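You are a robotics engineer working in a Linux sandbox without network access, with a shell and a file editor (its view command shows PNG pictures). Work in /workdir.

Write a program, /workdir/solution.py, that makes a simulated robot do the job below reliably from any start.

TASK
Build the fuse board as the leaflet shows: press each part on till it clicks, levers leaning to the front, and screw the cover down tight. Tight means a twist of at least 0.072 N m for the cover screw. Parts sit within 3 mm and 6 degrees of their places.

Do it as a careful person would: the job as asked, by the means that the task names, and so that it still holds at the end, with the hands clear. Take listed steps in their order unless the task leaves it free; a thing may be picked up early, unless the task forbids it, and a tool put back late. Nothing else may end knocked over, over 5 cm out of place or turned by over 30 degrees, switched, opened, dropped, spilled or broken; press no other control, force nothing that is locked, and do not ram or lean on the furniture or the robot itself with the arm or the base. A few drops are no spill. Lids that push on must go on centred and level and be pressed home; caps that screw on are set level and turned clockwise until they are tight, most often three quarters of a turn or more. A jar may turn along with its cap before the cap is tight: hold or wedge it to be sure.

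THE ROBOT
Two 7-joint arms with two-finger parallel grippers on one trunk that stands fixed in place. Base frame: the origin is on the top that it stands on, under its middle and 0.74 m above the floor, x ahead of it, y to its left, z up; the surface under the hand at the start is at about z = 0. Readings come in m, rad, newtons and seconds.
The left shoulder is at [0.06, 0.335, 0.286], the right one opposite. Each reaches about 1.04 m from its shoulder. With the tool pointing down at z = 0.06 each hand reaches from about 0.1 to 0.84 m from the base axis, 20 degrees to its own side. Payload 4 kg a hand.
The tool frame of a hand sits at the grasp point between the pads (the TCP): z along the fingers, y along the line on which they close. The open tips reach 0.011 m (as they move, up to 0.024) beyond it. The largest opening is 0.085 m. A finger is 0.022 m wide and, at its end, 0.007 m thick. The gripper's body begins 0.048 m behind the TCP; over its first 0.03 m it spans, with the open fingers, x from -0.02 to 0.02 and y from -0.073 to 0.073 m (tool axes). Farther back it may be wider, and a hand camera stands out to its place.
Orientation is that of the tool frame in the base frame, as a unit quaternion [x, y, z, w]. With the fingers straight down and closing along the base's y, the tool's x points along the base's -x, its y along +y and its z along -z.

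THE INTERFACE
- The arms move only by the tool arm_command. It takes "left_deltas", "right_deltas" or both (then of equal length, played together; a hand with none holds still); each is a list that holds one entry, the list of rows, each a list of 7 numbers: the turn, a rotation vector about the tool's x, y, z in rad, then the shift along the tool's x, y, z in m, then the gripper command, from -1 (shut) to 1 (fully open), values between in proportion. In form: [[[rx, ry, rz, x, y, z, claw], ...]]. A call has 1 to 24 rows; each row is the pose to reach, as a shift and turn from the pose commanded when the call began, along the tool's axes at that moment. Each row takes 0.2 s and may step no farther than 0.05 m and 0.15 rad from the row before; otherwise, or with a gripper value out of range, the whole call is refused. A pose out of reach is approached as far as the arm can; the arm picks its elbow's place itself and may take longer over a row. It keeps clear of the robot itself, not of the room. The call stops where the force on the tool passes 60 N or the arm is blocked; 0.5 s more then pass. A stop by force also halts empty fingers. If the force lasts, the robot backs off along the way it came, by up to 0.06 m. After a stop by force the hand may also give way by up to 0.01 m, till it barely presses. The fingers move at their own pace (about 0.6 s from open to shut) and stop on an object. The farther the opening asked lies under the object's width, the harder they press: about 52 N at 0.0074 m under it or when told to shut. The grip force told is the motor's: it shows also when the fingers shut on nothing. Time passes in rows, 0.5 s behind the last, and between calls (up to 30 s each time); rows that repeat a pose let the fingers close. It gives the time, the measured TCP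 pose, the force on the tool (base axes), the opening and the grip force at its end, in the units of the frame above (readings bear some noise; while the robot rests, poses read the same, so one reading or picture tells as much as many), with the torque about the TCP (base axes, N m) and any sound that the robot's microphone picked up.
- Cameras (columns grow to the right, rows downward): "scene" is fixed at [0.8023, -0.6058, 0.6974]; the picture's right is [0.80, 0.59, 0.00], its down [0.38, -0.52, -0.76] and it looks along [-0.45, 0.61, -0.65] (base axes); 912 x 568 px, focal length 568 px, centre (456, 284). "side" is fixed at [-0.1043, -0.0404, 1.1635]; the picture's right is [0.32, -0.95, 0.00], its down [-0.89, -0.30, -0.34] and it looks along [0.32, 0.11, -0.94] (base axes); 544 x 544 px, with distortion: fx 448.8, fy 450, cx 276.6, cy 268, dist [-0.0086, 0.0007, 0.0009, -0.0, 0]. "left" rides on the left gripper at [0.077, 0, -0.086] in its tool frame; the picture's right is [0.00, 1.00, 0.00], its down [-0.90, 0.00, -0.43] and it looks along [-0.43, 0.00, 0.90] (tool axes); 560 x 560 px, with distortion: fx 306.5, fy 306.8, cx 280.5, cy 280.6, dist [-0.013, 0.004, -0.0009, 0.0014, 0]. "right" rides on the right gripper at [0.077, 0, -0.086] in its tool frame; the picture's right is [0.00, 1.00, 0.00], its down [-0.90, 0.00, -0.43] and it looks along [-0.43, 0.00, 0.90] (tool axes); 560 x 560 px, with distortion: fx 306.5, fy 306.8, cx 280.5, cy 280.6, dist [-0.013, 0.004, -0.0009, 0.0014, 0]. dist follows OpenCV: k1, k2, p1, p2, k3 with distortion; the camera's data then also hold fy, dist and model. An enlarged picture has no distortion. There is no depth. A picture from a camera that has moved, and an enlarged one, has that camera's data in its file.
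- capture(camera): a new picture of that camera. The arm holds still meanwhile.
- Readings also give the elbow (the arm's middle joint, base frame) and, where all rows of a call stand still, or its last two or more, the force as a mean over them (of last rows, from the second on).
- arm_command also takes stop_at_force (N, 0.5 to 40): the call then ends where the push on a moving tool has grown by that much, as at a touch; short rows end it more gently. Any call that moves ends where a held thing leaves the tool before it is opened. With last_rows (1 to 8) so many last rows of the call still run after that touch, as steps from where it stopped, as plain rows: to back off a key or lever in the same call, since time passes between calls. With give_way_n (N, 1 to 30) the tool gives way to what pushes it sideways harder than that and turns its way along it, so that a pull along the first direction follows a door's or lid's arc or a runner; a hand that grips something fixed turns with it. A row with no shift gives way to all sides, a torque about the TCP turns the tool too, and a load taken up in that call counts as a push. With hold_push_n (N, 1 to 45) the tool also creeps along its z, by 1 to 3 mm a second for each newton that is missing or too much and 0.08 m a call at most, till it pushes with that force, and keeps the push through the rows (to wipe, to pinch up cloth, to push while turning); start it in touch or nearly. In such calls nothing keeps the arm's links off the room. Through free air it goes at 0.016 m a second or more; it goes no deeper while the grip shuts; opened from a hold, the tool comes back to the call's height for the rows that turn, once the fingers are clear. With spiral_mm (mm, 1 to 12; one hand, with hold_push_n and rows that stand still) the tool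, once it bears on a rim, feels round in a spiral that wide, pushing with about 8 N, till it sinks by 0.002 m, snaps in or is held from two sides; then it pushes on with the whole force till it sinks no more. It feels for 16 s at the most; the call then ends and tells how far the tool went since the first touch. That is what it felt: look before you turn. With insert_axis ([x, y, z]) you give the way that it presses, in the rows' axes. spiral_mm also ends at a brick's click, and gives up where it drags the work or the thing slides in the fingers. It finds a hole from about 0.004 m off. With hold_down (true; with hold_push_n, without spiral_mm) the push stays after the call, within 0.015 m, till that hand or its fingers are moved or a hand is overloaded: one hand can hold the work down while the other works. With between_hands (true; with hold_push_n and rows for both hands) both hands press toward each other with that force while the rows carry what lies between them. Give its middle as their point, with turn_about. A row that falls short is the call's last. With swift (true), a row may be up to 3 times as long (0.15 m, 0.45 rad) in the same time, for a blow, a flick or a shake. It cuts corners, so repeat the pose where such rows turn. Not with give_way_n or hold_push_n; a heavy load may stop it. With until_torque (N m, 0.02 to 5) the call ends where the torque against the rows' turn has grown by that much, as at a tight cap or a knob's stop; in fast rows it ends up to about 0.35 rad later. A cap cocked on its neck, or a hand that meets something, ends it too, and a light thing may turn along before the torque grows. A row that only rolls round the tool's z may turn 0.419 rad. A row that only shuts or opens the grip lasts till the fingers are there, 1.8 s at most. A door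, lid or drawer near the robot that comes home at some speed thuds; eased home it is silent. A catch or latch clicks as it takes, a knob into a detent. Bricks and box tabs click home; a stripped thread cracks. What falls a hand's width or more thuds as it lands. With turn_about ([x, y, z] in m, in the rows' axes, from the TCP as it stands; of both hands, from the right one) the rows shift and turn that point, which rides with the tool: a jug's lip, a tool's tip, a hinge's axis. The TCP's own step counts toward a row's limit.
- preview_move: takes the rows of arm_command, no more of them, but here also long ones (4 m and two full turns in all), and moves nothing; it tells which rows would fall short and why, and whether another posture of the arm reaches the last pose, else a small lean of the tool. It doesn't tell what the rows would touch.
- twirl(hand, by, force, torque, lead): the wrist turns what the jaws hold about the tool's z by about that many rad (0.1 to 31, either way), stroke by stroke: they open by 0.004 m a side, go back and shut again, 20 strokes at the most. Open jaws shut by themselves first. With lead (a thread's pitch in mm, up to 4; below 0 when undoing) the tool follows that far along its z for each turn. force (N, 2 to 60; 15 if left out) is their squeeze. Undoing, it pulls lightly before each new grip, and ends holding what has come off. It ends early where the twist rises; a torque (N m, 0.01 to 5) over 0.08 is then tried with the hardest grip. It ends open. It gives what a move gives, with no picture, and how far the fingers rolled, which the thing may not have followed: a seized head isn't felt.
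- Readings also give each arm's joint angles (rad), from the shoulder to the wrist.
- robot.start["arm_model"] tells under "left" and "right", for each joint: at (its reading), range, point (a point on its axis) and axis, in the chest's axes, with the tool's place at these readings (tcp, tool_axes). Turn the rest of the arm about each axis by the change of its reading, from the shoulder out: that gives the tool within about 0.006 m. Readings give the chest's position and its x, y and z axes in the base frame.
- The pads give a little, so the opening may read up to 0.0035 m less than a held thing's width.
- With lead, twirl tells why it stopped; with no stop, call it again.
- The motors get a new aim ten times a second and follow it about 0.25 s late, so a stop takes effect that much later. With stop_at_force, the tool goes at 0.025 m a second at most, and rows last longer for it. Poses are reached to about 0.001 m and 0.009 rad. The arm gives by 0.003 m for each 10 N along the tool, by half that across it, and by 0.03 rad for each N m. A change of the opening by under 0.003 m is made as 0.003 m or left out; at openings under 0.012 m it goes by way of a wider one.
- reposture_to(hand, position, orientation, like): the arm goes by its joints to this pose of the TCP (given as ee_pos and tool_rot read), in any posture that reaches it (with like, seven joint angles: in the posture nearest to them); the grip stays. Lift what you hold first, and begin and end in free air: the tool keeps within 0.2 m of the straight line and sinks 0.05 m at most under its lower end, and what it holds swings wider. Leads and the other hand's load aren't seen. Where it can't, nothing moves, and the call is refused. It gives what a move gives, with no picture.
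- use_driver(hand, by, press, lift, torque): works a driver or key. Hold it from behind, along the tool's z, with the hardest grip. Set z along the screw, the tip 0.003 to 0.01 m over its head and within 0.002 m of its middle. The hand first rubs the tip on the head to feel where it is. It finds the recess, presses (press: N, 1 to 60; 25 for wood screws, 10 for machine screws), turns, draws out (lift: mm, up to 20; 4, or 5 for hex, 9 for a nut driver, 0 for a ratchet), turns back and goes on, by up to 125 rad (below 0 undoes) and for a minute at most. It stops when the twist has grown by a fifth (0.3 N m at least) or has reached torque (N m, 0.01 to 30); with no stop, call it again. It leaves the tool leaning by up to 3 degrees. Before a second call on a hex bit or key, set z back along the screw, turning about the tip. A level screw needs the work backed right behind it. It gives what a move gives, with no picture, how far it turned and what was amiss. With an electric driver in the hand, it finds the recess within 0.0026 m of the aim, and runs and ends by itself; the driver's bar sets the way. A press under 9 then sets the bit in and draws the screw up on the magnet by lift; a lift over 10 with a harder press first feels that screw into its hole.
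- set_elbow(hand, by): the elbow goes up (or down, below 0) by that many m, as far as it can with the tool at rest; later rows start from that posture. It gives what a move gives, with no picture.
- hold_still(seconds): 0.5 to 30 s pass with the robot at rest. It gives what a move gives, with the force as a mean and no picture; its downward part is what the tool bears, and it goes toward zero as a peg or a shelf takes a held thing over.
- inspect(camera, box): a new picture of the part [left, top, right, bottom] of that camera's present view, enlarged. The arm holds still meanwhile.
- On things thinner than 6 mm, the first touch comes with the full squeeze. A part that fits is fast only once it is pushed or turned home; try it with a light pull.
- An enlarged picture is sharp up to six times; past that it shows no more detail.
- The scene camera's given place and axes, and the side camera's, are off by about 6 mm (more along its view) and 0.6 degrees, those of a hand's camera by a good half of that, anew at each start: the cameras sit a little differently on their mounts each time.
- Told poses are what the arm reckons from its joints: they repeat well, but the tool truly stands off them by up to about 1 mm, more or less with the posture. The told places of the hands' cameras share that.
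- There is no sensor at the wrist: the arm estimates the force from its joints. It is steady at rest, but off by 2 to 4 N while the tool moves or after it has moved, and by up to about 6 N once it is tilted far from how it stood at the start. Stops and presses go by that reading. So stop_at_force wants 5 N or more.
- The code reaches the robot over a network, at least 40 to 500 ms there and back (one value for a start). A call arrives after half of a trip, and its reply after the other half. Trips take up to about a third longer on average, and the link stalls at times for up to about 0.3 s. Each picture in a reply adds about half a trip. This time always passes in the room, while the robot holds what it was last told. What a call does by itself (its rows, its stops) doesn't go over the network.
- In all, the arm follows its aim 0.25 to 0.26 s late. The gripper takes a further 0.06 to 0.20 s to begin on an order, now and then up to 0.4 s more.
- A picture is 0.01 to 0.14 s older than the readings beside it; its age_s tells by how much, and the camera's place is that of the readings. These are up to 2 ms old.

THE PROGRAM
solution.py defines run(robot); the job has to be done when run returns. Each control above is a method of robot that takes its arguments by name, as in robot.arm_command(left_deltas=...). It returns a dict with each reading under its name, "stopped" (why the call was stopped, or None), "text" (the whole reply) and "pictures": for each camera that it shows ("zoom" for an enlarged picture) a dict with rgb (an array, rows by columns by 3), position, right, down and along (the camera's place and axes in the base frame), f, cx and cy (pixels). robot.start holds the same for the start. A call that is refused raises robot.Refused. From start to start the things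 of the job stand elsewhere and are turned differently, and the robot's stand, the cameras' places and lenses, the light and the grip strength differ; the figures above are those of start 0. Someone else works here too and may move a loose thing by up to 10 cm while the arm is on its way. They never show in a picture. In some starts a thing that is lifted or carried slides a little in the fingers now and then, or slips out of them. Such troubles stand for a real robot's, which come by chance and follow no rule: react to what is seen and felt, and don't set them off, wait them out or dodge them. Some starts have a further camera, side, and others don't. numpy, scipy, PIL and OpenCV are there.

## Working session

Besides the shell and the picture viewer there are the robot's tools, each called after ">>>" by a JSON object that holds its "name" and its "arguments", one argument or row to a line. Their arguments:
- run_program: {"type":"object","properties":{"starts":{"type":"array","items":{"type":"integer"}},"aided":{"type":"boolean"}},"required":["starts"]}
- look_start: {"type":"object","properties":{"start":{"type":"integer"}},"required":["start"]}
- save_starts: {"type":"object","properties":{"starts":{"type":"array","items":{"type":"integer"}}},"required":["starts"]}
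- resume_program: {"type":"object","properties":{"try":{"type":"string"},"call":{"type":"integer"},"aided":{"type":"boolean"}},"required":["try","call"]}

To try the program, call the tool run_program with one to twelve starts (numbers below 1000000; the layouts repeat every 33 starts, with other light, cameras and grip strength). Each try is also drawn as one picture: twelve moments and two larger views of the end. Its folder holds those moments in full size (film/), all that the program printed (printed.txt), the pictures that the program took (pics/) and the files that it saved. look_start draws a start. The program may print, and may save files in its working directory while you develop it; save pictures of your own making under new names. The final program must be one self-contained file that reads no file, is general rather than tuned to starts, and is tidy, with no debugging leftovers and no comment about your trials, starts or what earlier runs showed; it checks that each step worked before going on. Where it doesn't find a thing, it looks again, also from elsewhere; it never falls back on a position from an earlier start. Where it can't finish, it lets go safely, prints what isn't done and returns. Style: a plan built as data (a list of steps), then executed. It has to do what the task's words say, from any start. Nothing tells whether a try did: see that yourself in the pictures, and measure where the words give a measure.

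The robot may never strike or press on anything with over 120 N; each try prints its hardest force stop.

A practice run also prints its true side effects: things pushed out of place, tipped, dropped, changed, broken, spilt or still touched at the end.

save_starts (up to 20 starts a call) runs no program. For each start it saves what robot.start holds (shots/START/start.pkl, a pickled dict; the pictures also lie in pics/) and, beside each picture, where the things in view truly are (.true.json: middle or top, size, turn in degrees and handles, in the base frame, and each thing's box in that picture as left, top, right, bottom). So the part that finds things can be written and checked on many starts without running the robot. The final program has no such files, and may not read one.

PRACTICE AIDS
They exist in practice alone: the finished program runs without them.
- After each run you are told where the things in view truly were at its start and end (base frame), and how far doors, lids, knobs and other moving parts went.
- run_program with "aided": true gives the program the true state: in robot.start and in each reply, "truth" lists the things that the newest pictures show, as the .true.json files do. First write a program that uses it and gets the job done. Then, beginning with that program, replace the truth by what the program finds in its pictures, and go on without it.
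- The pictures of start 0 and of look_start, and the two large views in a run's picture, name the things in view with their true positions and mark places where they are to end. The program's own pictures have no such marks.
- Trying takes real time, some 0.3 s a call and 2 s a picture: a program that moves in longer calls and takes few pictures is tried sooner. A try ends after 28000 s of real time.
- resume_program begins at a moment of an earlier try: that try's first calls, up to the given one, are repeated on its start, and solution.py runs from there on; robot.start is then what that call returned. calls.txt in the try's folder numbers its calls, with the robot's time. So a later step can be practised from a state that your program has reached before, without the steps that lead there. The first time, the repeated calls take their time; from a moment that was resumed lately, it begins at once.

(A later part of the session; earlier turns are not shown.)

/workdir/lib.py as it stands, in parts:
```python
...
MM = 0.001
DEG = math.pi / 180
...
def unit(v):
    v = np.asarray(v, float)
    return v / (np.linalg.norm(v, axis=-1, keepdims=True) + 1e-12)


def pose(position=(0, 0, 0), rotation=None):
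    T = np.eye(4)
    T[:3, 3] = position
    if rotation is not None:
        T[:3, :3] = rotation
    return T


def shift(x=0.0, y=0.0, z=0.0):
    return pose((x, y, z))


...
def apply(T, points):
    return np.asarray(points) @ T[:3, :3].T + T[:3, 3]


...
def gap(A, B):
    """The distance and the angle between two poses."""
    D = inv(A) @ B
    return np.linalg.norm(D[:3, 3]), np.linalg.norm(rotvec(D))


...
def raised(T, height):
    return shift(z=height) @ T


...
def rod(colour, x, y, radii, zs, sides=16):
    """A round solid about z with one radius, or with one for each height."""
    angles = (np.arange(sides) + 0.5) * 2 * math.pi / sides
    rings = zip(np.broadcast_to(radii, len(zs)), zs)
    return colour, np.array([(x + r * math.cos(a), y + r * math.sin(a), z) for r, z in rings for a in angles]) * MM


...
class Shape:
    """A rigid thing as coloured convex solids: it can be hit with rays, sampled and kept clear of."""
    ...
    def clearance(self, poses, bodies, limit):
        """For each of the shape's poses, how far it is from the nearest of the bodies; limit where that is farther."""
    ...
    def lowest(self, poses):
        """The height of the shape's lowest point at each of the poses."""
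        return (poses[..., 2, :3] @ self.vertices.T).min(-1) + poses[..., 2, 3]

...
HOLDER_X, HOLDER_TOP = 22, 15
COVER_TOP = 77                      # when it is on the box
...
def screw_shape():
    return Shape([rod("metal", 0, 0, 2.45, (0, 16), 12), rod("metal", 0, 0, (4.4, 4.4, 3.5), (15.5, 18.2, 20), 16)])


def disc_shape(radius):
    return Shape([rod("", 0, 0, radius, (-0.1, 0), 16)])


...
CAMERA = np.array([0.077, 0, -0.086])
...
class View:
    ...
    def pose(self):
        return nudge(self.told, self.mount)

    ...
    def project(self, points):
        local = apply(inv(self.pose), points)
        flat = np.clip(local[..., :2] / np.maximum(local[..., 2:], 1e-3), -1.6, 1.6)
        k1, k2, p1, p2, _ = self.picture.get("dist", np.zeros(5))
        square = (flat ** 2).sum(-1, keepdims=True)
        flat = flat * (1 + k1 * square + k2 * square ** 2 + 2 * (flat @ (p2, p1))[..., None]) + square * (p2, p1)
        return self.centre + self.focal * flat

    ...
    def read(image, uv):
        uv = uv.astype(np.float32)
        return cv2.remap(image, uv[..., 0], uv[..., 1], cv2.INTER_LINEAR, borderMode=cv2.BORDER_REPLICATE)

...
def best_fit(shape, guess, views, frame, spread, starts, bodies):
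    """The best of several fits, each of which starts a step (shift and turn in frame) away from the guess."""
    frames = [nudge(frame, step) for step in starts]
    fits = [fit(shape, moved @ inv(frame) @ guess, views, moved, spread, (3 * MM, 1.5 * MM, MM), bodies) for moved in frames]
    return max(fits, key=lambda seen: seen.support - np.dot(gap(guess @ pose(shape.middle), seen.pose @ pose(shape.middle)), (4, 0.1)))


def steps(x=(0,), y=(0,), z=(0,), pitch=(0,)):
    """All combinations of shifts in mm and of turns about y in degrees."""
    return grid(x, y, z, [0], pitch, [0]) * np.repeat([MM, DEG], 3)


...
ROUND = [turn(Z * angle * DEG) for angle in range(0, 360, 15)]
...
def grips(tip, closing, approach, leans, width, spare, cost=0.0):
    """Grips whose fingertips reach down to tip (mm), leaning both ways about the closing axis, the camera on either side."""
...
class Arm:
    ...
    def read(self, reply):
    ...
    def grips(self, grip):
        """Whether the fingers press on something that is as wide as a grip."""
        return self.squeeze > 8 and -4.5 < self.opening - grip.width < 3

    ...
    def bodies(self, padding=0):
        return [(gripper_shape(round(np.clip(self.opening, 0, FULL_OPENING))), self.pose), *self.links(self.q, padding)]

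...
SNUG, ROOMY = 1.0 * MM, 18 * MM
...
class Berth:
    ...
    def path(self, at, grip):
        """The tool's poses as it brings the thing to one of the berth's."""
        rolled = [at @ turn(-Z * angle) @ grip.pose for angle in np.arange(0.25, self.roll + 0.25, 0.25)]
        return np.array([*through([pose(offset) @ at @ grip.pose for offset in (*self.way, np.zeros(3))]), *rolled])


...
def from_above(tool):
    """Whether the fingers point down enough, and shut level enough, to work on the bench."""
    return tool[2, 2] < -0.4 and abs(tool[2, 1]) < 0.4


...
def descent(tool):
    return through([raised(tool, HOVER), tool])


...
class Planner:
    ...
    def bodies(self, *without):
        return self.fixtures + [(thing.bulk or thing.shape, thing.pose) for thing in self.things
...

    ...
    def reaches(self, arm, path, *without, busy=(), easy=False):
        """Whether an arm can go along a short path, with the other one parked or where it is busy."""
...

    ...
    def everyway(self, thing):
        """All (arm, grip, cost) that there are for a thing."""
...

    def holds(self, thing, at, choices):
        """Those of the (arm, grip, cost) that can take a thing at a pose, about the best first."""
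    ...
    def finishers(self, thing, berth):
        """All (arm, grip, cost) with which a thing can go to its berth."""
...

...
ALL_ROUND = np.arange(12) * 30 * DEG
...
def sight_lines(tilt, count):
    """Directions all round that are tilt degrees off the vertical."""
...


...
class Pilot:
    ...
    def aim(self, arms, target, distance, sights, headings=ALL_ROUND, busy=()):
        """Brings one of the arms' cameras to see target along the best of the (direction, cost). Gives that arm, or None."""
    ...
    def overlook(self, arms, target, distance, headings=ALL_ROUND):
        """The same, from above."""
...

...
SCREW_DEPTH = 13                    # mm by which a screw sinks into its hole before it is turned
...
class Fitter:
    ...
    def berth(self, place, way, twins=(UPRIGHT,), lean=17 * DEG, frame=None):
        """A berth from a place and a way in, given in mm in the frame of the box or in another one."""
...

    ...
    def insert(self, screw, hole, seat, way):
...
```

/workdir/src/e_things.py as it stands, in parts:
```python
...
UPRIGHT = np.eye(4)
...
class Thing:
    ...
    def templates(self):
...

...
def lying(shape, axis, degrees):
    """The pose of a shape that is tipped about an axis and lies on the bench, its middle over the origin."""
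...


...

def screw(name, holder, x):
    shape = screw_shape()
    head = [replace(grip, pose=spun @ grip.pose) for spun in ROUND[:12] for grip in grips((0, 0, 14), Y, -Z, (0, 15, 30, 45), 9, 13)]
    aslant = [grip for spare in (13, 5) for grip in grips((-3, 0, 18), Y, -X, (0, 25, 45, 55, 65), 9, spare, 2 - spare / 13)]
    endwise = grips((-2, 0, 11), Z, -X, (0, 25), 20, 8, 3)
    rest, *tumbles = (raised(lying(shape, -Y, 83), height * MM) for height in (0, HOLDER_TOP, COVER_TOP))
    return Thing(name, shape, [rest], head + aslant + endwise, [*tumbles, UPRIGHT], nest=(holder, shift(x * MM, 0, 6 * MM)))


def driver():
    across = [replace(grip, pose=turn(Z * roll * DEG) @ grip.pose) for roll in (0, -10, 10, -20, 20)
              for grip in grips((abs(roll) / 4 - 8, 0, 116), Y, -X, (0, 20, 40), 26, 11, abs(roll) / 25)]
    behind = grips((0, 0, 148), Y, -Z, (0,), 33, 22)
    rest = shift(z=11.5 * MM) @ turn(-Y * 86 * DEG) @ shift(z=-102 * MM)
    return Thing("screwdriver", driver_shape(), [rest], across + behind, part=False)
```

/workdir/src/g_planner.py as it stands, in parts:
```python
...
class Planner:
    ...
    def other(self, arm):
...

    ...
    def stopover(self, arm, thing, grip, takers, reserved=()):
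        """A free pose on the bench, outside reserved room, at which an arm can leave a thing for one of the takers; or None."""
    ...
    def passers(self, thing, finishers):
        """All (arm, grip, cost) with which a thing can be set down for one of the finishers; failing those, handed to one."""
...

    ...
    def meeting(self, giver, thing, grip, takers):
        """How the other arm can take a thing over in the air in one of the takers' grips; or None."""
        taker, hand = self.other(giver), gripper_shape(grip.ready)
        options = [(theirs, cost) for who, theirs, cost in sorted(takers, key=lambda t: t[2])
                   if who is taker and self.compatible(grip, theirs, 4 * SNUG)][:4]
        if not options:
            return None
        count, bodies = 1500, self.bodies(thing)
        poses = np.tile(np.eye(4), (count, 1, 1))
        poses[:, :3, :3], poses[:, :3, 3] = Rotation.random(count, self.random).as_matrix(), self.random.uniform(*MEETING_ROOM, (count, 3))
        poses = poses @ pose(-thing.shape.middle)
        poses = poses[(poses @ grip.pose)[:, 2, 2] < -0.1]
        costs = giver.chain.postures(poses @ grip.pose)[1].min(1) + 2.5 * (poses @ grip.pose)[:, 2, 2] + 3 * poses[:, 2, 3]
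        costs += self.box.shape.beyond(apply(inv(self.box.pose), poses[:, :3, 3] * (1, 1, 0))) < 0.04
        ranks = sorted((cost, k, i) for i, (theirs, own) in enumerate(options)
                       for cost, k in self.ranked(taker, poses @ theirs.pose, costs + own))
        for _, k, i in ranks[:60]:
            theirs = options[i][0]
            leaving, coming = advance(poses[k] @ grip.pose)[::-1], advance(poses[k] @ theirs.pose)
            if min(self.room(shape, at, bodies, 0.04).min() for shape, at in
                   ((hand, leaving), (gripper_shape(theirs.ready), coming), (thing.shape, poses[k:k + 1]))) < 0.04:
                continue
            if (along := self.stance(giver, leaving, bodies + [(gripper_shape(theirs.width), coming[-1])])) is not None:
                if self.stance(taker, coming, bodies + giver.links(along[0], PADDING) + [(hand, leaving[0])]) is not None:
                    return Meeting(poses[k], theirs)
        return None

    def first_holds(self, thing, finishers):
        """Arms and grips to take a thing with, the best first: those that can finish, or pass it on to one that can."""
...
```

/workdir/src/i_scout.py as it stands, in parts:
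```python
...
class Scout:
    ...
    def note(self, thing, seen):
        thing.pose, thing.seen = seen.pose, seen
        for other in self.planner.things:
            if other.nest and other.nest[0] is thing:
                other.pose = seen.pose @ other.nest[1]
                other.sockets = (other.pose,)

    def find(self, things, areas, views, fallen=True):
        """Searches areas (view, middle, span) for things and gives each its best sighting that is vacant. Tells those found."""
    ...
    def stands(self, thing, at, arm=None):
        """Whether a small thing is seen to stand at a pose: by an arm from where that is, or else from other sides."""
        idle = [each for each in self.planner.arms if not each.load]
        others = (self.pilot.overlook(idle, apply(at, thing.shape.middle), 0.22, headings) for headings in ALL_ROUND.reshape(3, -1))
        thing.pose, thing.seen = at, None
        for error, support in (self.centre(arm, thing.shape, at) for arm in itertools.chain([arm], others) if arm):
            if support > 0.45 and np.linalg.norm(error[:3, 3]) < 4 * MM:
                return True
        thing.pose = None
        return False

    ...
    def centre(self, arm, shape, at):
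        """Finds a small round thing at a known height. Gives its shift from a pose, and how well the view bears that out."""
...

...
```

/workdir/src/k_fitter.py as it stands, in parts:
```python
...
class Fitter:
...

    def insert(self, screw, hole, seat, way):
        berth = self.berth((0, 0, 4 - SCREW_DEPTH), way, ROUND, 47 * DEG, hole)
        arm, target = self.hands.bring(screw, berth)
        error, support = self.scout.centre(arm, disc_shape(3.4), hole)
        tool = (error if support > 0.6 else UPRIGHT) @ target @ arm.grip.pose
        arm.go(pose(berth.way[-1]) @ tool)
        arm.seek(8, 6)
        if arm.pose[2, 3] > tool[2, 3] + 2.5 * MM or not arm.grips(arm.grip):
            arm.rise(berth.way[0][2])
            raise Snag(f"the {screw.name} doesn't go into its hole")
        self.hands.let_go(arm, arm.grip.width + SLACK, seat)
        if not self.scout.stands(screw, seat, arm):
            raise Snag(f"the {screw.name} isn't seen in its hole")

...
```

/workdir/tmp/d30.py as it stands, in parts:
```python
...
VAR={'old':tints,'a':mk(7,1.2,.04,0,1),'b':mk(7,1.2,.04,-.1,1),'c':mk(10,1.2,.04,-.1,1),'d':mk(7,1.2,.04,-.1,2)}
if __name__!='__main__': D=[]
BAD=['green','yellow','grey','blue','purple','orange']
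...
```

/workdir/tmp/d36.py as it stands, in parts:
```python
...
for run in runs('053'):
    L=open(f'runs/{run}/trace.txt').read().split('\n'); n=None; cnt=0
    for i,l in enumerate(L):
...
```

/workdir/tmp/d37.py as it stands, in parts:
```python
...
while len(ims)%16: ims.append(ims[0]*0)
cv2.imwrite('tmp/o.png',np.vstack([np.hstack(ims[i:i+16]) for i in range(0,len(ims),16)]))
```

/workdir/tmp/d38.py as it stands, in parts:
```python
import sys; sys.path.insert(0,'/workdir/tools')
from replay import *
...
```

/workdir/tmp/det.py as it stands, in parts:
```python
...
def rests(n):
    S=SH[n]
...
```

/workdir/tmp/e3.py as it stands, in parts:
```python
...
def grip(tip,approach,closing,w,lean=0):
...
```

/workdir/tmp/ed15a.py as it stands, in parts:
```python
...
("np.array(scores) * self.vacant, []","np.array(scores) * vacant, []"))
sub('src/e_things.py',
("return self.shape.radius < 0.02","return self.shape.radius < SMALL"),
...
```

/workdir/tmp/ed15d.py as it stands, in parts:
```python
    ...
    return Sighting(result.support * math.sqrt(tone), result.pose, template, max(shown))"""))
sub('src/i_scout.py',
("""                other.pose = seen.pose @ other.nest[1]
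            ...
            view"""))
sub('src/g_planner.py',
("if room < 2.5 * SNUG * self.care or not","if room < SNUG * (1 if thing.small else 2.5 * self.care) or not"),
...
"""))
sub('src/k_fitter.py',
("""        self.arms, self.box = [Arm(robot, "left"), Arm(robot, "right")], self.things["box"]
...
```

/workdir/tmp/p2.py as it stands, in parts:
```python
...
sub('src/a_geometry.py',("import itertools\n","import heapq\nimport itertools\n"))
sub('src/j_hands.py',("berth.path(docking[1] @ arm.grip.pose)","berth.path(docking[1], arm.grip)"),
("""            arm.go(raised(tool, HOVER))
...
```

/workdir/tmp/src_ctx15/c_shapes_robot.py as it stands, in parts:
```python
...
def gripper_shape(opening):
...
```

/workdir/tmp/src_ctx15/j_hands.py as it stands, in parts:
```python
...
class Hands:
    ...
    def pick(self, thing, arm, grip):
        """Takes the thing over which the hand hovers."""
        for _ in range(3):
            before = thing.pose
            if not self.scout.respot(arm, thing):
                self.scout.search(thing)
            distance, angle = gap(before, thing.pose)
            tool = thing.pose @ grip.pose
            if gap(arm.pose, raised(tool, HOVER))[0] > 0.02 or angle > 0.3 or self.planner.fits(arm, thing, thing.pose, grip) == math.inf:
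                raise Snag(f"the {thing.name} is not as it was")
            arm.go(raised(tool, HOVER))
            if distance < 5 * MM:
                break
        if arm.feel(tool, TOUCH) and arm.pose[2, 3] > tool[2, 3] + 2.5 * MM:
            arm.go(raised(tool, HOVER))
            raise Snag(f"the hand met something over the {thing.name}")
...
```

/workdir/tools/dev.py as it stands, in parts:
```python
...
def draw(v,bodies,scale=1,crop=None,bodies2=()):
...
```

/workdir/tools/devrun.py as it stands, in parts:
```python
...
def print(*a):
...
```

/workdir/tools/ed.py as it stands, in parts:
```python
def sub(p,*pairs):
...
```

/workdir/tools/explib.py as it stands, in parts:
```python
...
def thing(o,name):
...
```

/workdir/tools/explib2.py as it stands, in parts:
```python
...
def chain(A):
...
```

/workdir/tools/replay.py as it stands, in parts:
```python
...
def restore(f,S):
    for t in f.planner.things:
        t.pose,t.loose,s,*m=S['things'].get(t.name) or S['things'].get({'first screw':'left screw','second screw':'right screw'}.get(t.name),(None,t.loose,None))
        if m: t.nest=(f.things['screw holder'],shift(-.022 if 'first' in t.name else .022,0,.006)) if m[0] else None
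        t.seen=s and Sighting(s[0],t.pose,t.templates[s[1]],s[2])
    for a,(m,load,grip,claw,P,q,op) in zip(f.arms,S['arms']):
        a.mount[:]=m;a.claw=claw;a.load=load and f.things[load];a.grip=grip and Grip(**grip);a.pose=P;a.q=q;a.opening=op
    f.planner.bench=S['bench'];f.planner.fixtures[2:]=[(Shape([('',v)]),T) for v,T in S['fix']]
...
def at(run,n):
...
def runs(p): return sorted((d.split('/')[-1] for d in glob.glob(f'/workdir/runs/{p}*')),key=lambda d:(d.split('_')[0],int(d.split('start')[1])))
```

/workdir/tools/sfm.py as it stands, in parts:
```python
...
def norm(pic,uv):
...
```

```bash
cd /workdir && awk '/STEP 15/{p=1} p' runs/054_start1/trace.txt | grep -v "look \|mv [0-9]* \|reposture" | cut -c1-150 | tail -n +22; echo; awk '/STEP 15/{p=1} p' runs/054_start4/trace.txt | grep -v "look \|mv [0-9]* \|reposture" | cut -c1-150
```

```text
[219 594s]   approach 34.4s ('right', 9, 1.25, 18)
[220 594s]   find 0.7s second screw:0.57@[425.9 301.3   3.6]
[221 594s]   find 0.4s second screw:0.70@[425.7 301.2   3.6]
[234 619s]   find 0.7s second screw:0.48@[431.2 300.9   3.6]
[235 619s]   find 0.4s second screw:0.61@[431.3 300.5   3.6]
[236 651s]   approach 31.8s ('right', 9, 1.25, 18)
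[237 651s]   find 0.7s second screw:0.62@[430.2 300.7   3.6]
[238 651s]   find 0.4s second screw:0.60@[430.5 300.5   3.6]
[243 661s]   route 0.8s NONE
[250 678s]   find 1.9s second screw:0.37@[244.6 261.8  10. ]
[251 678s]   find 0.4s second screw:0.42@[237.3 260.6   3.6]
[257 693s]   centre [1.7 2.8 0. ] 0.23
[259 696s]   centre [1.1 1.4 0. ] 0.27
[265 709s]   centre [1.8 3.2 0. ] 0.28
[270 720s]   centre [0.1 0.3 0. ] 0.70
[270 720s] ##   the fingers shut to 0 mm at the second screw
[272 723s] ## END
[272 723s] ## cpu 336 wall 1124 mem 391

[170 425s] ## STEP 15 set a screw in the right hole
[172 439s]   approach 0.8s ('left', 9, 0.09, 15)
[174 439s]   sight second screw 0.91
[181 451s] ##   INJECTED drop of second screw
[186 460s]   find 1.9s second screw:0.69@[188.7 511.9  10. ]
[187 460s]   find 0.3s second screw:0.62@[188.6 512.   10. ]
[190 477s]   approach 0.3s ('left', 9, 0.09, 15)
[191 477s]   find 0.7s second screw:0.67@[188.2 511.3  10. ]
[192 477s]   find 0.4s second screw:0.68@[188.4 511.8  10. ]
[192 477s] ##   the second screw is not as it was
[195 492s]   approach 0.3s ('left', 9, 0.09, 15)
[196 492s]   find 0.7s second screw:0.45@[189.8 512.7  10. ]
[197 492s]   find 0.5s second screw:0.73@[189.1 512.3  10. ]
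[197 492s] ##   the second screw is not as it was
[200 506s]   approach 0.2s ('left', 9, 0.09, 15)
[201 506s]   find 0.7s second screw:0.56@[187.4 508.2   3.6]
[202 506s]   find 0.5s second screw:0.56@[188.3 511.5  10. ]
[202 506s] ##   the second screw is not as it was
[206 524s]   approach 0.2s ('left', 9, 0.09, 15)
[207 524s]   find 0.7s second screw:0.63@[190.3 511.4  10. ]
[208 524s]   find 0.4s second screw:0.65@[189.5 511.6  10. ]
[217 541s]   centre [-0.4 -0.9  0. ] 0.98
[222 554s]   centre [-1.  -0.5  0. ] 0.76
[222 554s] ## END
[222 554s] ## cpu 207 wall 854 mem 389
```

```bash
cd /workdir && cat > tmp/d39.py <<'E'
import sys,re; sys.path.insert(0,'/workdir/tools')
from replay import *
def view_at(run,call):
    L=open(f'runs/{run}/trace.txt').read().split('\n')
    return next(int(l.split()[-1]) for l in L if l.startswith(f'[{call} ') and ' look ' in l)
if __name__=='__main__':
  ims=[]
  for run,calls,p in (('054_start1',(106,107,109,110,117,118,125,126,128),(.243,.262,.010)),('054_start2',(110,123,129,134,135,138,139,269,270),(.227,.228,.0186)),('054_start7',(105,106),(.332,.22,.08)),('054_start1',(143,),(.316,.208,.08)),('054_start1',(270,),(.316,-.038,.08)),('054_start4',(170,),(.315,.307,.08)),('054_start4',(222,),(.315,.061,.08))):
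    for c in calls:
        f,arm,v,T=at(run,view_at(run,c)); z=v.focal[0]>400
        im=draw(v,[],1 if z else 5,(p,140)); cv2.putText(im,f'{run[4:]} {c}',(5,20),0,0.6,(0,0,255),2); ims.append(im)
  while len(ims)%6: ims.append(ims[0]*0)
  cv2.imwrite('tmp/o.png',np.vstack([np.hstack(ims[i:i+6]) for i in range(0,len(ims),6)]))
  s=f.things['first screw']; R=s.rests[0]
  for g in s.grips[-42:]:
    t=R@g.pose; print(g.width,g.ready,round(math.degrees(math.acos(-t[2,2]))),round(math.degrees(math.acos(-g.pose[2,2]))),*(round(gripper_shape(w).lowest(t)*1000,1) for w in (g.width,g.ready)),end=' | ')
E
python tmp/d39.py; cat src/c_shapes_robot.py | head -30
```

```text
9 22 58 25 -13.0 -13.0 | 9 22 58 25 0.6 0.7 | 9 22 48 35 1.3 1.5 | 9 22 48 35 1.3 1.5 | 9 22 38 45 1.7 1.9 | 9 22 38 45 1.7 1.9 | 9 22 18 65 2.2 2.4 | 9 22 18 65 2.2 2.4 | 9 22 7 90 0.5 0.7 | 9 22 7 90 0.5 0.7 | 9 22 32 115 1.4 1.6 | 9 22 32 115 1.4 1.6 | 9 22 52 135 1.9 2.0 | 9 22 52 135 1.9 2.0 | 9 22 62 145 1.8 1.9 | 9 22 62 145 -21.4 -21.4 | 9 22 72 155 -10.5 -10.5 | 9 22 72 155 -45.1 -45.1 | 9 14 58 25 -13.0 -13.0 | 9 14 58 25 0.6 0.6 | 9 14 48 35 1.3 1.3 | 9 14 48 35 1.3 1.3 | 9 14 38 45 1.7 1.7 | 9 14 38 45 1.7 1.7 | 9 14 18 65 2.2 2.2 | 9 14 18 65 2.2 2.2 | 9 14 7 90 0.5 0.5 | 9 14 7 90 0.5 0.5 | 9 14 32 115 1.4 1.4 | 9 14 32 115 1.4 1.4 | 9 14 52 135 1.9 1.9 | 9 14 52 135 1.9 1.9 | 9 14 62 145 1.8 1.8 | 9 14 62 145 -21.4 -21.4 | 9 14 72 155 -10.5 -10.5 | 9 14 72 155 -45.1 -45.1 | 20 28 26 90 -0.1 -0.2 | 20 28 26 90 -0.1 -0.2 | 20 28 7 90 -0.3 -0.4 | 20 28 7 90 -0.3 -0.4 | 20 28 26 90 -0.1 -0.2 | 20 28 26 90 -0.1 -0.2 | 

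# ---------------------------------------------------------------- the robot's own shape, in mm

CAMERA = np.array([0.077, 0, -0.086])
FULL_OPENING = 85


def fingertip(opening):
    """How far the fingertips reach beyond the tool's origin at an opening."""
    return math.sqrt(57.5 ** 2 - (opening / 2 - 5.7) ** 2) - 33


@cache
def gripper_shape(opening):
    tip, half = fingertip(opening), opening / 2
    solids = [block("", both(20), both(37), (-85, -48)), rod("", 0, 0, 39, (-150, -80), 8),
              block("", (-58, -30), both(22), (-118, -83)), block("", (30, 96), both(22), (-116, -88)),
              block("", (0, 86), both(46), (-182, -142))]
    for k in (-1, 1):
        solids += [hull("", block("", both(11), (k * half, k * (half + 7)), (tip - 37.5, tip - 2)),
                        block("", both(9), (k * half, k * (half + 7)), (tip - 2, tip))),
                   hull("", block("", both(7.5), (k * (half + 6), k * (half + 13.5)), (tip - 9, tip - 6)),
                        block("", both(7.5), (k * (half + 6), k * (half + 15.5)), (tip - 40, tip - 38))),
                   hull("", block("", both(15), (k * (half + 6), k * (half + 36)), (tip - 50, tip - 38)),
                        block("", both(16), (k * 30, k * (62 + 11 * opening / FULL_OPENING)), (-80, -64))),
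                   hull("", block("", both(19.5), (k * (half + 2), k * (half + 22)), (tip - 52, tip - 40)),
                        block("", both(19.5), (k * 8, k * 25), (-70, -60)))]
    return Shape(solids)
```

View /workdir/tmp/o.png

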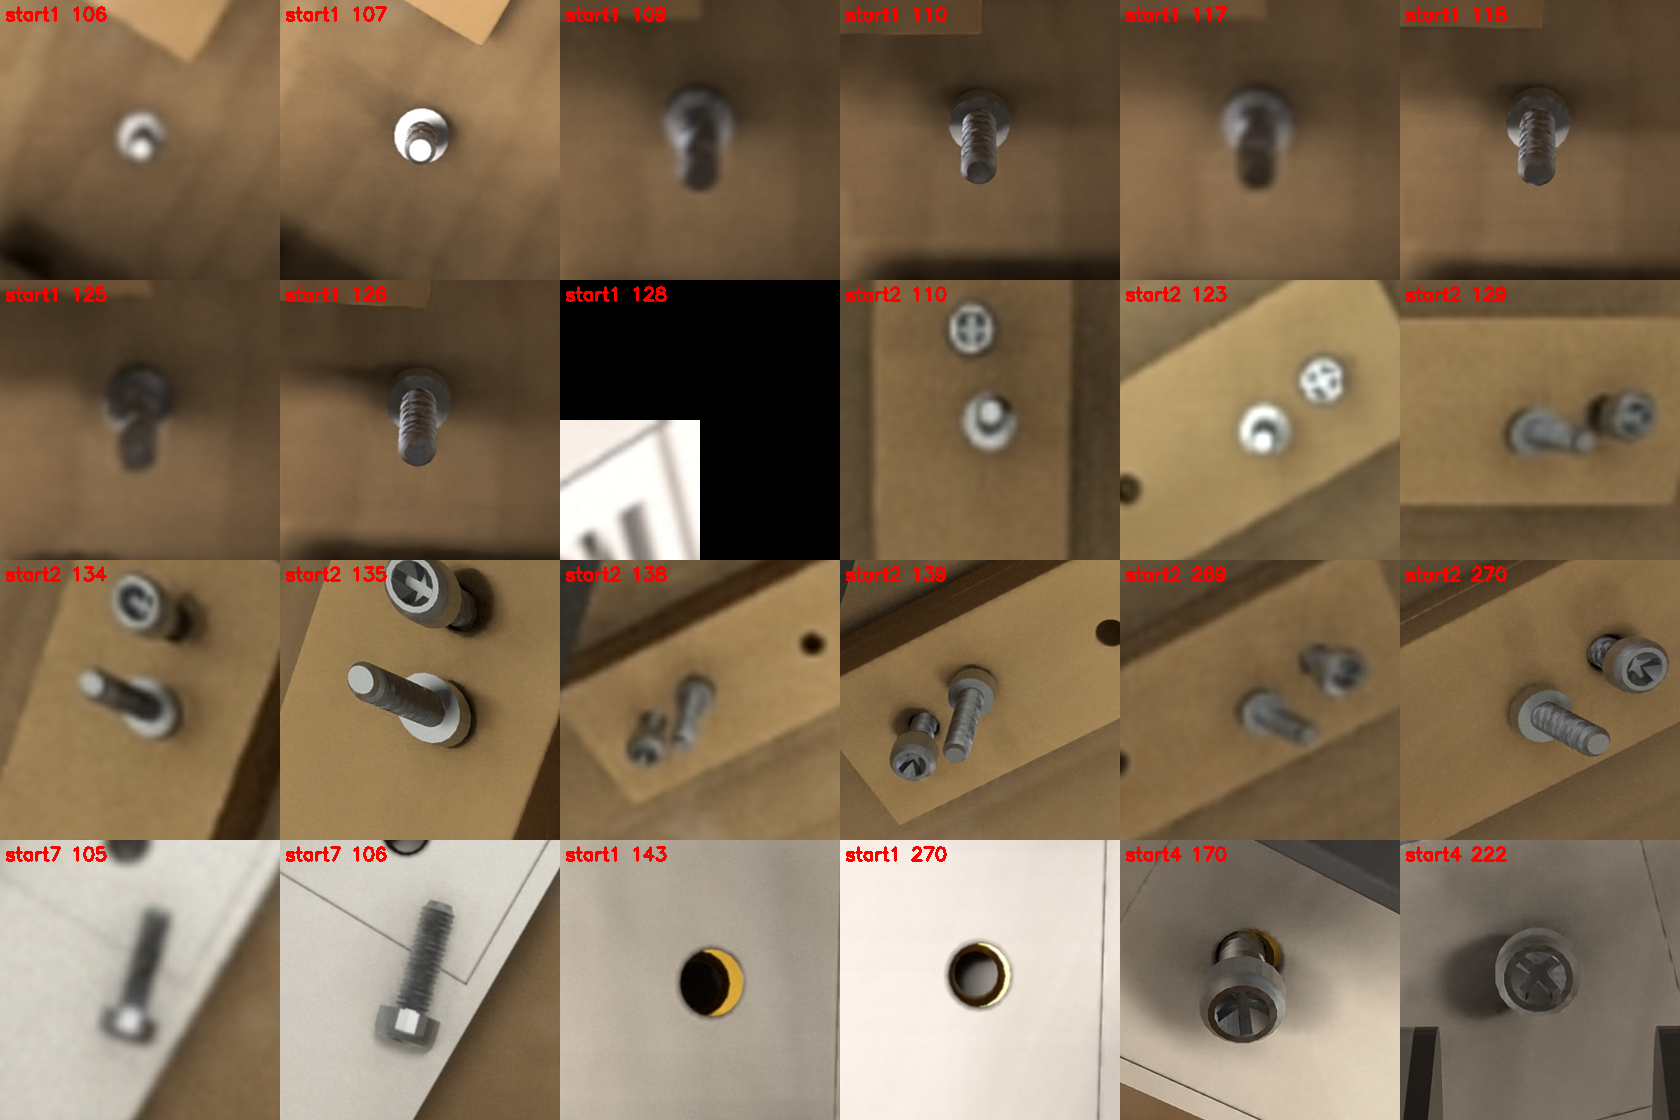

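```bash
cd /workdir && cat > tmp/d40.py <<'E'
import sys,re; sys.path.insert(0,'/workdir/tools')
from replay import *
shapes=dict(full=screw_shape(), cyl=Shape([rod("metal",0,0,2.45,(0,16),12),rod("metal",0,0,4.4,(15.5,18.5),16)]), hole=None)
for run in runs('052')+runs('054'):
    L=open(f'runs/{run}/trace.txt').read().split('\n'); n=None
    for i,l in enumerate(L):
        if ' look ' in l: n=int(l.split()[-1])
        if ' centre ' not in l: continue
        f,arm,v,T=at(run,n)
        ctr=v.pose[:3,3]+v.pose[:3,2]*((0.08-v.pose[2,3])/v.pose[2,2])
        holes=[f.box.pose@pose((x,0,.077)) for x in (-.123,.123)]
        hole=min(holes,key=lambda H:np.linalg.norm(v.project(H[:3,3])-280))
        if np.linalg.norm(v.project(hole[:3,3])-280)>150: continue
        seat=raised(hole,-.013); o=[]
        for k,S in shapes.items():
            A=seat if S else hole
            r=best_fit(S or disc_shape(3.4),A,[v],pose(A[:3,3]),np.array([1.5,1.5,0,0,0,0])*MM,steps(x=(-2,0,2),y=(-2,0,2)),())
            o.append('%s %.2f %.1f'%(k,r.support,np.linalg.norm((r.pose-A)[:3,3])*1000))
        d=unit(hole[:3,3]-v.pose[:3,3])
        print(run,n,'held ' if arm.load else 'EMPTYHAND','tilt %2.0f'%math.degrees(math.acos(-d[2])),*o,sep='  ')
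E
python tmp/d40.py | sort -k3,3 -s; cat > tmp/d41.py <<'E'
import sys,re; sys.path.insert(0,'/workdir/tools'); sys.path.insert(0,'/workdir/tmp')
from replay import *
from d39 import view_at
import time
run='054_start1'
f,arm,v,T=at(run,view_at(run,185)); s=f.things['second screw']; P=f.planner
hole=f.box.pose@pose((.123,0,.077)); b=f.berth((0,0,4-SCREW_DEPTH),[(0,0,40),(0,0,12)],ROUND,47*DEG,hole)
fin=P.finishers(s,b); print(s.pose.round(3))
for a,g,c in fin:
    if from_above(s.pose@g.pose) and g.ready==22 and abs(g.pose[1,1])>.99:
        tool=s.pose@g.pose; path=descent(tool); w=gripper_shape(g.ready)
        print(a.side,round(math.degrees(math.acos(-tool[2,2]))),round(math.degrees(math.acos(-g.pose[2,2]))),'low %.1f'%(w.lowest(tool)*1000),'own %.1f'%(w.clearance(path,[(s.shape,s.pose)],.002).min()*1000),'room %.1f'%(w.clearance(path,P.bodies(s),ROOMY).min()*1000),P.reaches(a,path,s))
E
python tmp/d41.py
```

```text
[[ 0.07 -0.81 -0.59  0.43]
 [ 0.1   0.59 -0.8   0.31]
 [ 0.99  0.    0.12  0.  ]
 [ 0.    0.    0.    1.  ]]
left 53 30 low -10.2 own 2.0 room -15.0 False
left 53 30 low -8.7 own 2.0 room -15.0 False
left 38 45 low -8.9 own 2.0 room -12.0 False
left 38 45 low -8.9 own 2.0 room -9.0 False
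right 53 30 low -10.2 own 2.0 room -15.0 False
right 53 30 low -8.7 own 2.0 room -15.0 False
right 38 45 low -8.9 own 2.0 room -12.0 False
right 38 45 low -8.9 own 2.0 room -9.0 FalseTraceback (most recent call last):
  File "/workdir/tmp/d40.py", line 9, in <module>
    f,arm,v,T=at(run,n)
              ~~^^^^^^^
  File "/workdir/tools/replay.py", line 20, in at
    f=fitter(run);D=pickle.load(open(f'/workdir/runs/{run}/views/{n:03d}.pkl','rb'));restore(f,D['state'])
                                                                                     ~~~~~~~^^^^^^^^^^^^^^
  File "/workdir/tools/replay.py", line 10, in restore
    a.mount[:]=m;a.claw=claw;a.load=load and f.things[load];a.grip=grip and Grip(**grip);a.pose=P;a.q=q;a.opening=op
                                             ~~~~~~~~^^^^^^
KeyError: 'left screw'
```

```bash
cd /workdir && sed -i "s/a.load=load and f.things\[load\]/a.load=load and f.things[{'left screw':'first screw','right screw':'second screw'}.get(load,load)]/" tools/replay.py && python tmp/d40.py | sort -k3,3 -s
```

```text
052_start201  143  EMPTYHAND  tilt 15  full 0.86 0.5  cyl 0.84 0.4  hole 0.84 2.2
052_start201  149  EMPTYHAND  tilt 34  full 0.74 0.3  cyl 0.66 0.5  hole 0.76 1.5
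052_start204  182  EMPTYHAND  tilt 23  full 0.80 0.5  cyl 0.71 1.3  hole 0.83 3.0
052_start204  188  EMPTYHAND  tilt 23  full 0.84 0.6  cyl 0.80 0.7  hole 0.85 3.4
052_start205  150  EMPTYHAND  tilt 24  full 0.60 1.0  cyl 0.58 1.1  hole 0.69 1.2
052_start205  156  EMPTYHAND  tilt 24  full 0.68 0.9  cyl 0.64 0.9  hole 0.63 1.6
052_start206  160  EMPTYHAND  tilt 24  full 0.69 0.5  cyl 0.59 1.5  hole 0.74 0.4
052_start206  166  EMPTYHAND  tilt 24  full 0.68 0.4  cyl 0.68 0.4  hole 0.89 3.3
052_start209  166  EMPTYHAND  tilt 13  full 0.79 0.5  cyl 0.77 0.6  hole 0.84 2.4
052_start209  172  EMPTYHAND  tilt 33  full 0.72 0.3  cyl 0.68 0.4  hole 0.73 1.3
052_start310  148  EMPTYHAND  tilt 44  full 0.67 1.3  cyl 0.69 0.8  hole 0.72 2.0
052_start310  154  EMPTYHAND  tilt 46  full 0.65 0.5  cyl 0.68 0.2  hole 0.72 2.7
052_start311  153  EMPTYHAND  tilt 33  full 0.66 0.3  cyl 0.59 0.5  hole 0.74 1.2
052_start311  159  EMPTYHAND  tilt 13  full 0.75 0.8  cyl 0.75 0.6  hole 0.84 2.0
052_start312  163  EMPTYHAND  tilt 15  full 0.66 1.2  cyl 0.61 1.7  hole 0.81 2.8
052_start312  169  EMPTYHAND  tilt 33  full 0.62 0.7  cyl 0.58 0.6  hole 0.75 1.1
052_start313  149  EMPTYHAND  tilt  3  full 0.78 0.3  cyl 0.76 0.2  hole 0.80 1.3
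052_start313  155  EMPTYHAND  tilt 14  full 0.82 0.8  cyl 0.71 1.2  hole 0.88 2.3
052_start314  167  EMPTYHAND  tilt 35  full 0.67 1.0  cyl 0.64 1.1  hole 0.74 0.6
052_start314  173  EMPTYHAND  tilt 34  full 0.60 0.9  cyl 0.56 0.9  hole 0.74 0.6
054_start1  45  EMPTYHAND  tilt  1  full 0.59 1.6  cyl 0.42 2.4  hole 0.78 1.6
054_start1  81  EMPTYHAND  tilt  1  full 0.70 0.3  cyl 0.68 0.4  hole 0.94 0.5
054_start4  50  EMPTYHAND  tilt 33  full 0.67 1.0  cyl 0.64 1.0  hole 0.75 1.4
054_start4  66  EMPTYHAND  tilt 14  full 0.76 1.1  cyl 0.74 1.2  hole 0.88 2.4
052_start201  142  held   tilt 16  full 0.41 3.4  cyl 0.48 3.8  hole 0.95 1.4
052_start201  148  held   tilt 38  full 0.47 4.5  cyl 0.49 3.6  hole 0.86 1.6
052_start204  181  held   tilt 26  full 0.45 1.2  cyl 0.49 1.9  hole 0.89 2.0
052_start204  187  held   tilt 26  full 0.49 4.1  cyl 0.44 2.6  hole 0.88 2.4
052_start205  149  held   tilt 27  full 0.31 3.1  cyl 0.39 3.7  hole 0.93 1.3
052_start205  155  held   tilt 27  full 0.32 3.9  cyl 0.36 3.2  hole 0.94 2.1
052_start206  159  held   tilt 27  full 0.29 1.4  cyl 0.39 2.8  hole 0.94 1.5
052_start206  165  held   tilt 27  full 0.28 3.3  cyl 0.37 3.2  hole 0.95 2.1
052_start209  165  held   tilt 15  full 0.60 4.1  cyl 0.63 4.2  hole 0.96 1.8
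052_start209  171  held   tilt 36  full 0.31 3.7  cyl 0.37 3.6  hole 0.95 1.9
052_start310  147  held   tilt 48  full 0.17 2.0  cyl 0.23 2.7  hole 0.85 3.4
052_start310  153  held   tilt 48  full 0.16 0.6  cyl 0.23 4.3  hole 0.80 3.1
052_start311  152  held   tilt 36  full 0.25 1.9  cyl 0.31 2.1  hole 0.95 1.1
052_start311  158  held   tilt 16  full 0.49 3.1  cyl 0.51 2.3  hole 0.94 0.9
052_start312  162  held   tilt 17  full 0.44 4.4  cyl 0.44 4.3  hole 0.95 0.9
052_start312  168  held   tilt 37  full 0.22 0.7  cyl 0.29 0.4  hole 0.90 1.8
052_start313  148  held   tilt  5  full 0.71 2.9  cyl 0.71 3.0  hole 0.86 1.2
052_start313  154  held   tilt 15  full 0.53 3.1  cyl 0.57 2.4  hole 0.98 1.0
052_start314  166  held   tilt 38  full 0.28 2.5  cyl 0.30 1.8  hole 0.95 2.3
052_start314  172  held   tilt 38  full 0.24 2.7  cyl 0.29 1.9  hole 0.90 1.2
054_start4  49  held   tilt 36  full 0.33 3.1  cyl 0.35 1.8  hole 0.95 2.7
054_start4  65  held   tilt 15  full 0.51 4.4  cyl 0.59 4.5  hole 0.98 1.0
```

```bash
cd /workdir && cat > tmp/ed15e.py <<'E'
import sys,re; sys.path.insert(0,'tools')
from ed import sub
p='src/e_things.py'; s=open(p).read()
a=s.index("def screw(name"); b=s.index("def driver()")
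s=s[:a]+'''def screw(name, holder, x):
    """It goes in held by its head. After a fall it is first stood on its tip; one that stands on its head is laid down for that."""
    shape = screw_shape()
    head = [replace(grip, pose=spun @ grip.pose) for spun in ROUND[:12] for grip in grips((0, 0, 14), Y, -Z, (0, 15, 30, 45), 9, 13)]
    raising = [grip for spare in (13, 5) for grip in grips((-2.6, 0, 18), Y, -X, (55, 65), 9, spare, -spare / 13) if grip.pose[2, 2] < 0]
    laying = [grip for grip in grips((-1.5, 0, 4), Y, -X, (35, 45, 55), 5, 13) if grip.pose[2, 2] > 0]
    shifting = grips((-2.3, 0, 14), Y, -X, (0, 25), 9, 6, 4) + grips((-0.5, 0, 11), Z, -X, (0, 25), 20, 8, 4)
    ways_up = UPRIGHT, lying(shape, -Y, 83), lying(shape, X, 180)
    poses = [raised(way_up, height * MM) for height in (0, HOLDER_TOP, COVER_TOP) for way_up in ways_up]
    return Thing(name, shape, poses[:2], head + raising + laying + shifting, poses[2:], nest=(holder, shift(x * MM, 0, 6 * MM)))


'''+s[b:]
open(p,'w').write(s)
sub('src/i_scout.py',
("other.sockets = (other.pose,)","other.sockets = (other.pose, *other.sockets[1:])"),
("""        \"\"\"Whether a small thing is seen to stand at a pose: by an arm from where that is, or else from other sides.\"\"\"
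        idle = [each for each in self.planner.arms if not each.load]
        others = (self.pilot.overlook(idle, apply(at, thing.shape.middle), 0.22, headings) for headings in ALL_ROUND.reshape(3, -1))
        thing.pose, thing.seen = at, None
        for error, support in (self.centre(arm, thing.shape, at) for arm in itertools.chain([arm], others) if arm):
            if support > 0.45 and""","""        \"\"\"Whether a small thing is seen to stand in a hole: by an arm from where that is, or else from other sides.\"\"\"
        idle, middle = [each for each in self.planner.arms if not each.load], apply(at, thing.shape.middle)
        others = (self.pilot.aim(idle, middle, 0.22, [(sight, 0.0) for sight in side]) for side in np.split(sight_lines(35, 12), 3))
        aslant = (each for each in itertools.chain([arm], others) if each and unit(apply(each.pose, CAMERA) - middle)[2] < 0.94)
        thing.pose, thing.seen = at, None
        for error, support in (self.centre(each, thing.shape, at) for each in aslant):
            if support > 0.53 and"""))
sub('src/g_planner.py',
("""        if not options:
            return None
""","""        if thing.small or not options:
            return None
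"""))
sub('src/j_hands.py',
("""            distance, angle = gap(before, thing.pose)
""","""            if thing.small and before[2, 2] * thing.pose[2, 2] > 0.99:      # on end, it is the same all round
                thing.pose = pose(thing.pose[:3, 3], before[:3, :3])
            distance, angle = gap(before, thing.pose)
"""))
E
python tmp/ed15e.py && python tools/build.py && cat > tmp/d42.py <<'E'
import sys,re; sys.path.insert(0,'/workdir/tools'); sys.path.insert(0,'/workdir/tmp')
from replay import *
from d39 import view_at
import time
def tilt(T): return round(math.degrees(math.acos(np.clip(-T[2,2],-1,1))))
for run,calls,name in (('054_start1',(106,107,109,110,118,126),'first'),('054_start2',(110,123,129,134,135,139,270),'first'),('054_start7',(105,106),'first'),('054_start4',(102,103,107,122),'first'),('054_start1',(164,165,168,185),'second')):
  for c in calls:
    f,arm,v,T=at(run,view_at(run,c)); s=f.things[name+' screw']; s.pose=s.nest=None
    ctr=v.pose[:3,3]+v.pose[:3,2]*((0.02-v.pose[2,3])/v.pose[2,2]); z=v.focal[0]>400
    t=time.time(); r=f.scout.find([s],[(v,ctr,0.06 if z else 0.22)],[v]); print(run,c,'Z' if z else ' ','%.1fs'%(time.time()-t), r and (round(s.seen.grade,2), (s.middle*1000).round(1), s.templates.index(s.seen.template)))
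  if r:
        P=f.planner
        hole=f.box.pose@pose((-.123,0,.077)); b=f.berth((0,0,4-SCREW_DEPTH),[(0,0,40),(0,0,12)],ROUND,47*DEG,hole)
        t=time.time(); fin=P.finishers(s,b); print('  finishers',len(fin),'%.1fs'%(time.time()-t))
        for a,g in itertools.islice(P.first_holds(s,fin),3):
            st=P.stopover(a,s,g,fin); st2=P.stopover(a,s,g,P.passers(s,fin))
            print('   ',a.side,g.width,g.ready,tilt(s.pose@g.pose),tilt(g.pose),any(g is x[1] and a is x[0] for x in fin),*[x is not None and ((x[:3,3]*1000).round(),x[2,2].round(1)) for x in (st,st2)],'%.1fs'%(time.time()-t))
for g in s.grips[168:]:
    print(g.width,g.ready,tilt(g.pose),[(tilt(R@g.pose),round(gripper_shape(g.width).lowest(R@g.pose)*1000,1)) for R in (*s.rests,s.tumbles[0]) if from_above(R@g.pose)])
E
python tmp/d42.py
```

```text
054_start1 106   3.4s (np.float64(0.72), array([241.9, 263.6,  10. ]), 0)
054_start1 107 Z 1.0s (np.float64(0.72), array([242.4, 263.6,  10. ]), 0)
054_start1 109   2.7s (np.float64(0.62), array([242.6, 262.3,  10. ]), 2)
054_start1 110 Z 1.0s (np.float64(0.77), array([242.9, 262.2,  10. ]), 2)
054_start1 118 Z 0.9s (np.float64(0.77), array([242.6, 262.4,  10. ]), 2)
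054_start1 126 Z 0.9s (np.float64(0.7), array([242.7, 262.1,  10. ]), 2)
  finishers 336 5.4s
054_start2 110   3.3s (np.float64(0.64), array([225.5, 241.2,  25. ]), 3)
054_start2 123   3.4s (np.float64(0.69), array([227.5, 228.9,  25. ]), 3)
054_start2 129   3.2s (np.float64(0.54), array([229.3, 226.5,  25. ]), 5)
054_start2 134   3.0s (np.float64(0.65), array([228.1, 227.7,  25. ]), 5)
054_start2 135 Z 0.1s []
054_start2 139 Z 0.1s []
054_start2 270 Z 0.1s []
054_start7 105   3.1s (np.float64(0.53), array([229.2, 337.5,  25. ]), 3)
054_start7 106 Z 0.8s []
054_start4 102   3.1s (np.float64(0.63), array([284.9, 428.6,  10. ]), 0)
054_start4 103 Z 0.1s []
054_start4 107 Z 1.1s (np.float64(0.6), array([284.8, 429.1,  10. ]), 0)
054_start4 122 Z 0.6s (np.float64(0.73), array([285.6, 429. ,  10. ]), 0)
  finishers 336 5.3s
    left 9 22 15 15 True (array([395., 510.,   0.]), np.float64(1.0)) (array([395., 510.,   0.]), np.float64(1.0)) 5.6s
    left 9 22 15 15 True (array([395., 510.,   0.]), np.float64(1.0)) (array([395., 510.,   0.]), np.float64(1.0)) 5.9s
    left 9 22 15 15 True (array([395., 510.,   0.]), np.float64(1.0)) (array([395., 510.,   0.]), np.float64(1.0)) 6.2s
054_start1 164   3.4s (np.float64(0.71), array([234.3, 329.3,  18.6]), 4)
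054_start1 165 Z 0.7s (np.float64(0.33), array([239.1, 324.9,  25. ]), 5)
054_start1 168 Z 0.8s (np.float64(0.55), array([234.1, 328.8,  18.6]), 4)
054_start1 185 Z 0.6s (np.float64(0.6), array([429.4, 301.4,   3.6]), 1)
  finishers 0 10.3s
    left 5 18 42 125 False False False 10.5s
    left 5 18 42 125 False False False 10.5s
    left 5 18 52 135 False False False 10.5s
9 22 25 [(25, np.float64(3.3)), (58, np.float64(-12.6))]
9 22 25 [(25, np.float64(3.3)), (58, np.float64(1.0))]
9 22 35 [(35, np.float64(3.0)), (48, np.float64(1.7))]
9 22 35 [(35, np.float64(3.0)), (48, np.float64(1.7))]
9 14 25 [(25, np.float64(3.3)), (58, np.float64(-12.6))]
9 14 25 [(25, np.float64(3.3)), (58, np.float64(1.0))]
9 14 35 [(35, np.float64(3.0)), (48, np.float64(1.7))]
9 14 35 [(35, np.float64(3.0)), (48, np.float64(1.7))]
5 18 125 [(42, np.float64(1.6)), (55, np.float64(-5.0))]
5 18 125 [(42, np.float64(1.6)), (55, np.float64(1.3))]
5 18 135 [(52, np.float64(1.7)), (45, np.float64(1.2))]
5 18 135 [(52, np.float64(1.7)), (45, np.float64(1.2))]
5 18 145 [(62, np.float64(1.5)), (35, np.float64(1.0))]
5 18 145 [(62, np.float64(-21.7)), (35, np.float64(1.0))]
9 15 65 [(65, np.float64(-0.2)), (18, np.float64(2.4))]
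9 15 65 [(65, np.float64(-30.5)), (18, np.float64(2.4))]
9 15 90 [(7, np.float64(0.7))]
9 15 90 [(7, np.float64(0.7))]
9 15 115 [(32, np.float64(1.7)), (65, np.float64(-38.5))]
9 15 115 [(32, np.float64(1.7)), (65, np.float64(-8.2))]
20 28 90 [(26, np.float64(1.4))]
20 28 90 [(26, np.float64(1.4))]
20 28 90 [(7, np.float64(1.2))]
20 28 90 [(7, np.float64(1.2))]
20 28 90 [(26, np.float64(1.4))]
20 28 90 [(26, np.float64(1.4))]
```

```bash
cd /workdir && python - <<'E'
import sys; sys.path.insert(0,'tools')
from ed import sub
sub('src/e_things.py',("(35, 45, 55), 5, 13) if","(35, 45, 55), 5, 13, 2) if"),
("shifting = grips((-2.3, 0, 14), Y, -X, (0, 25), 9, 6, 4)","shifting = grips((-1.8, 0, 14), Y, -X, (0, 25), 9, 6, 4)"),
("grips((-2.6, 0, 18), Y, -X, (55, 65)","grips((-2.5, 0, 18), Y, -X, (55, 65)"))
sub('src/k_fitter.py',("""    def insert(self, screw, hole, seat, way):
""","""    def insert(self, screw, hole, seat, way):
        if screw.pose[2, 2] < -0.99:        # on its head, it may be taken from any side
            sides = (at for at in screw.pose @ ROUND if any(self.planner.holds(screw, at, self.planner.everyway(screw))))
            screw.pose = next(sides, screw.pose)
"""))
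E
echo "dict(steps=[0,13,14,15],drop={'first screw':1,'second screw':1},dropat={7:'bring',10:'bring',11:'bring'},aside=(4,5,8),maxcalls=480)" > tmp/cfg.txt && python tools/build.py tools/devrun.py
```

```text
(no output)
```

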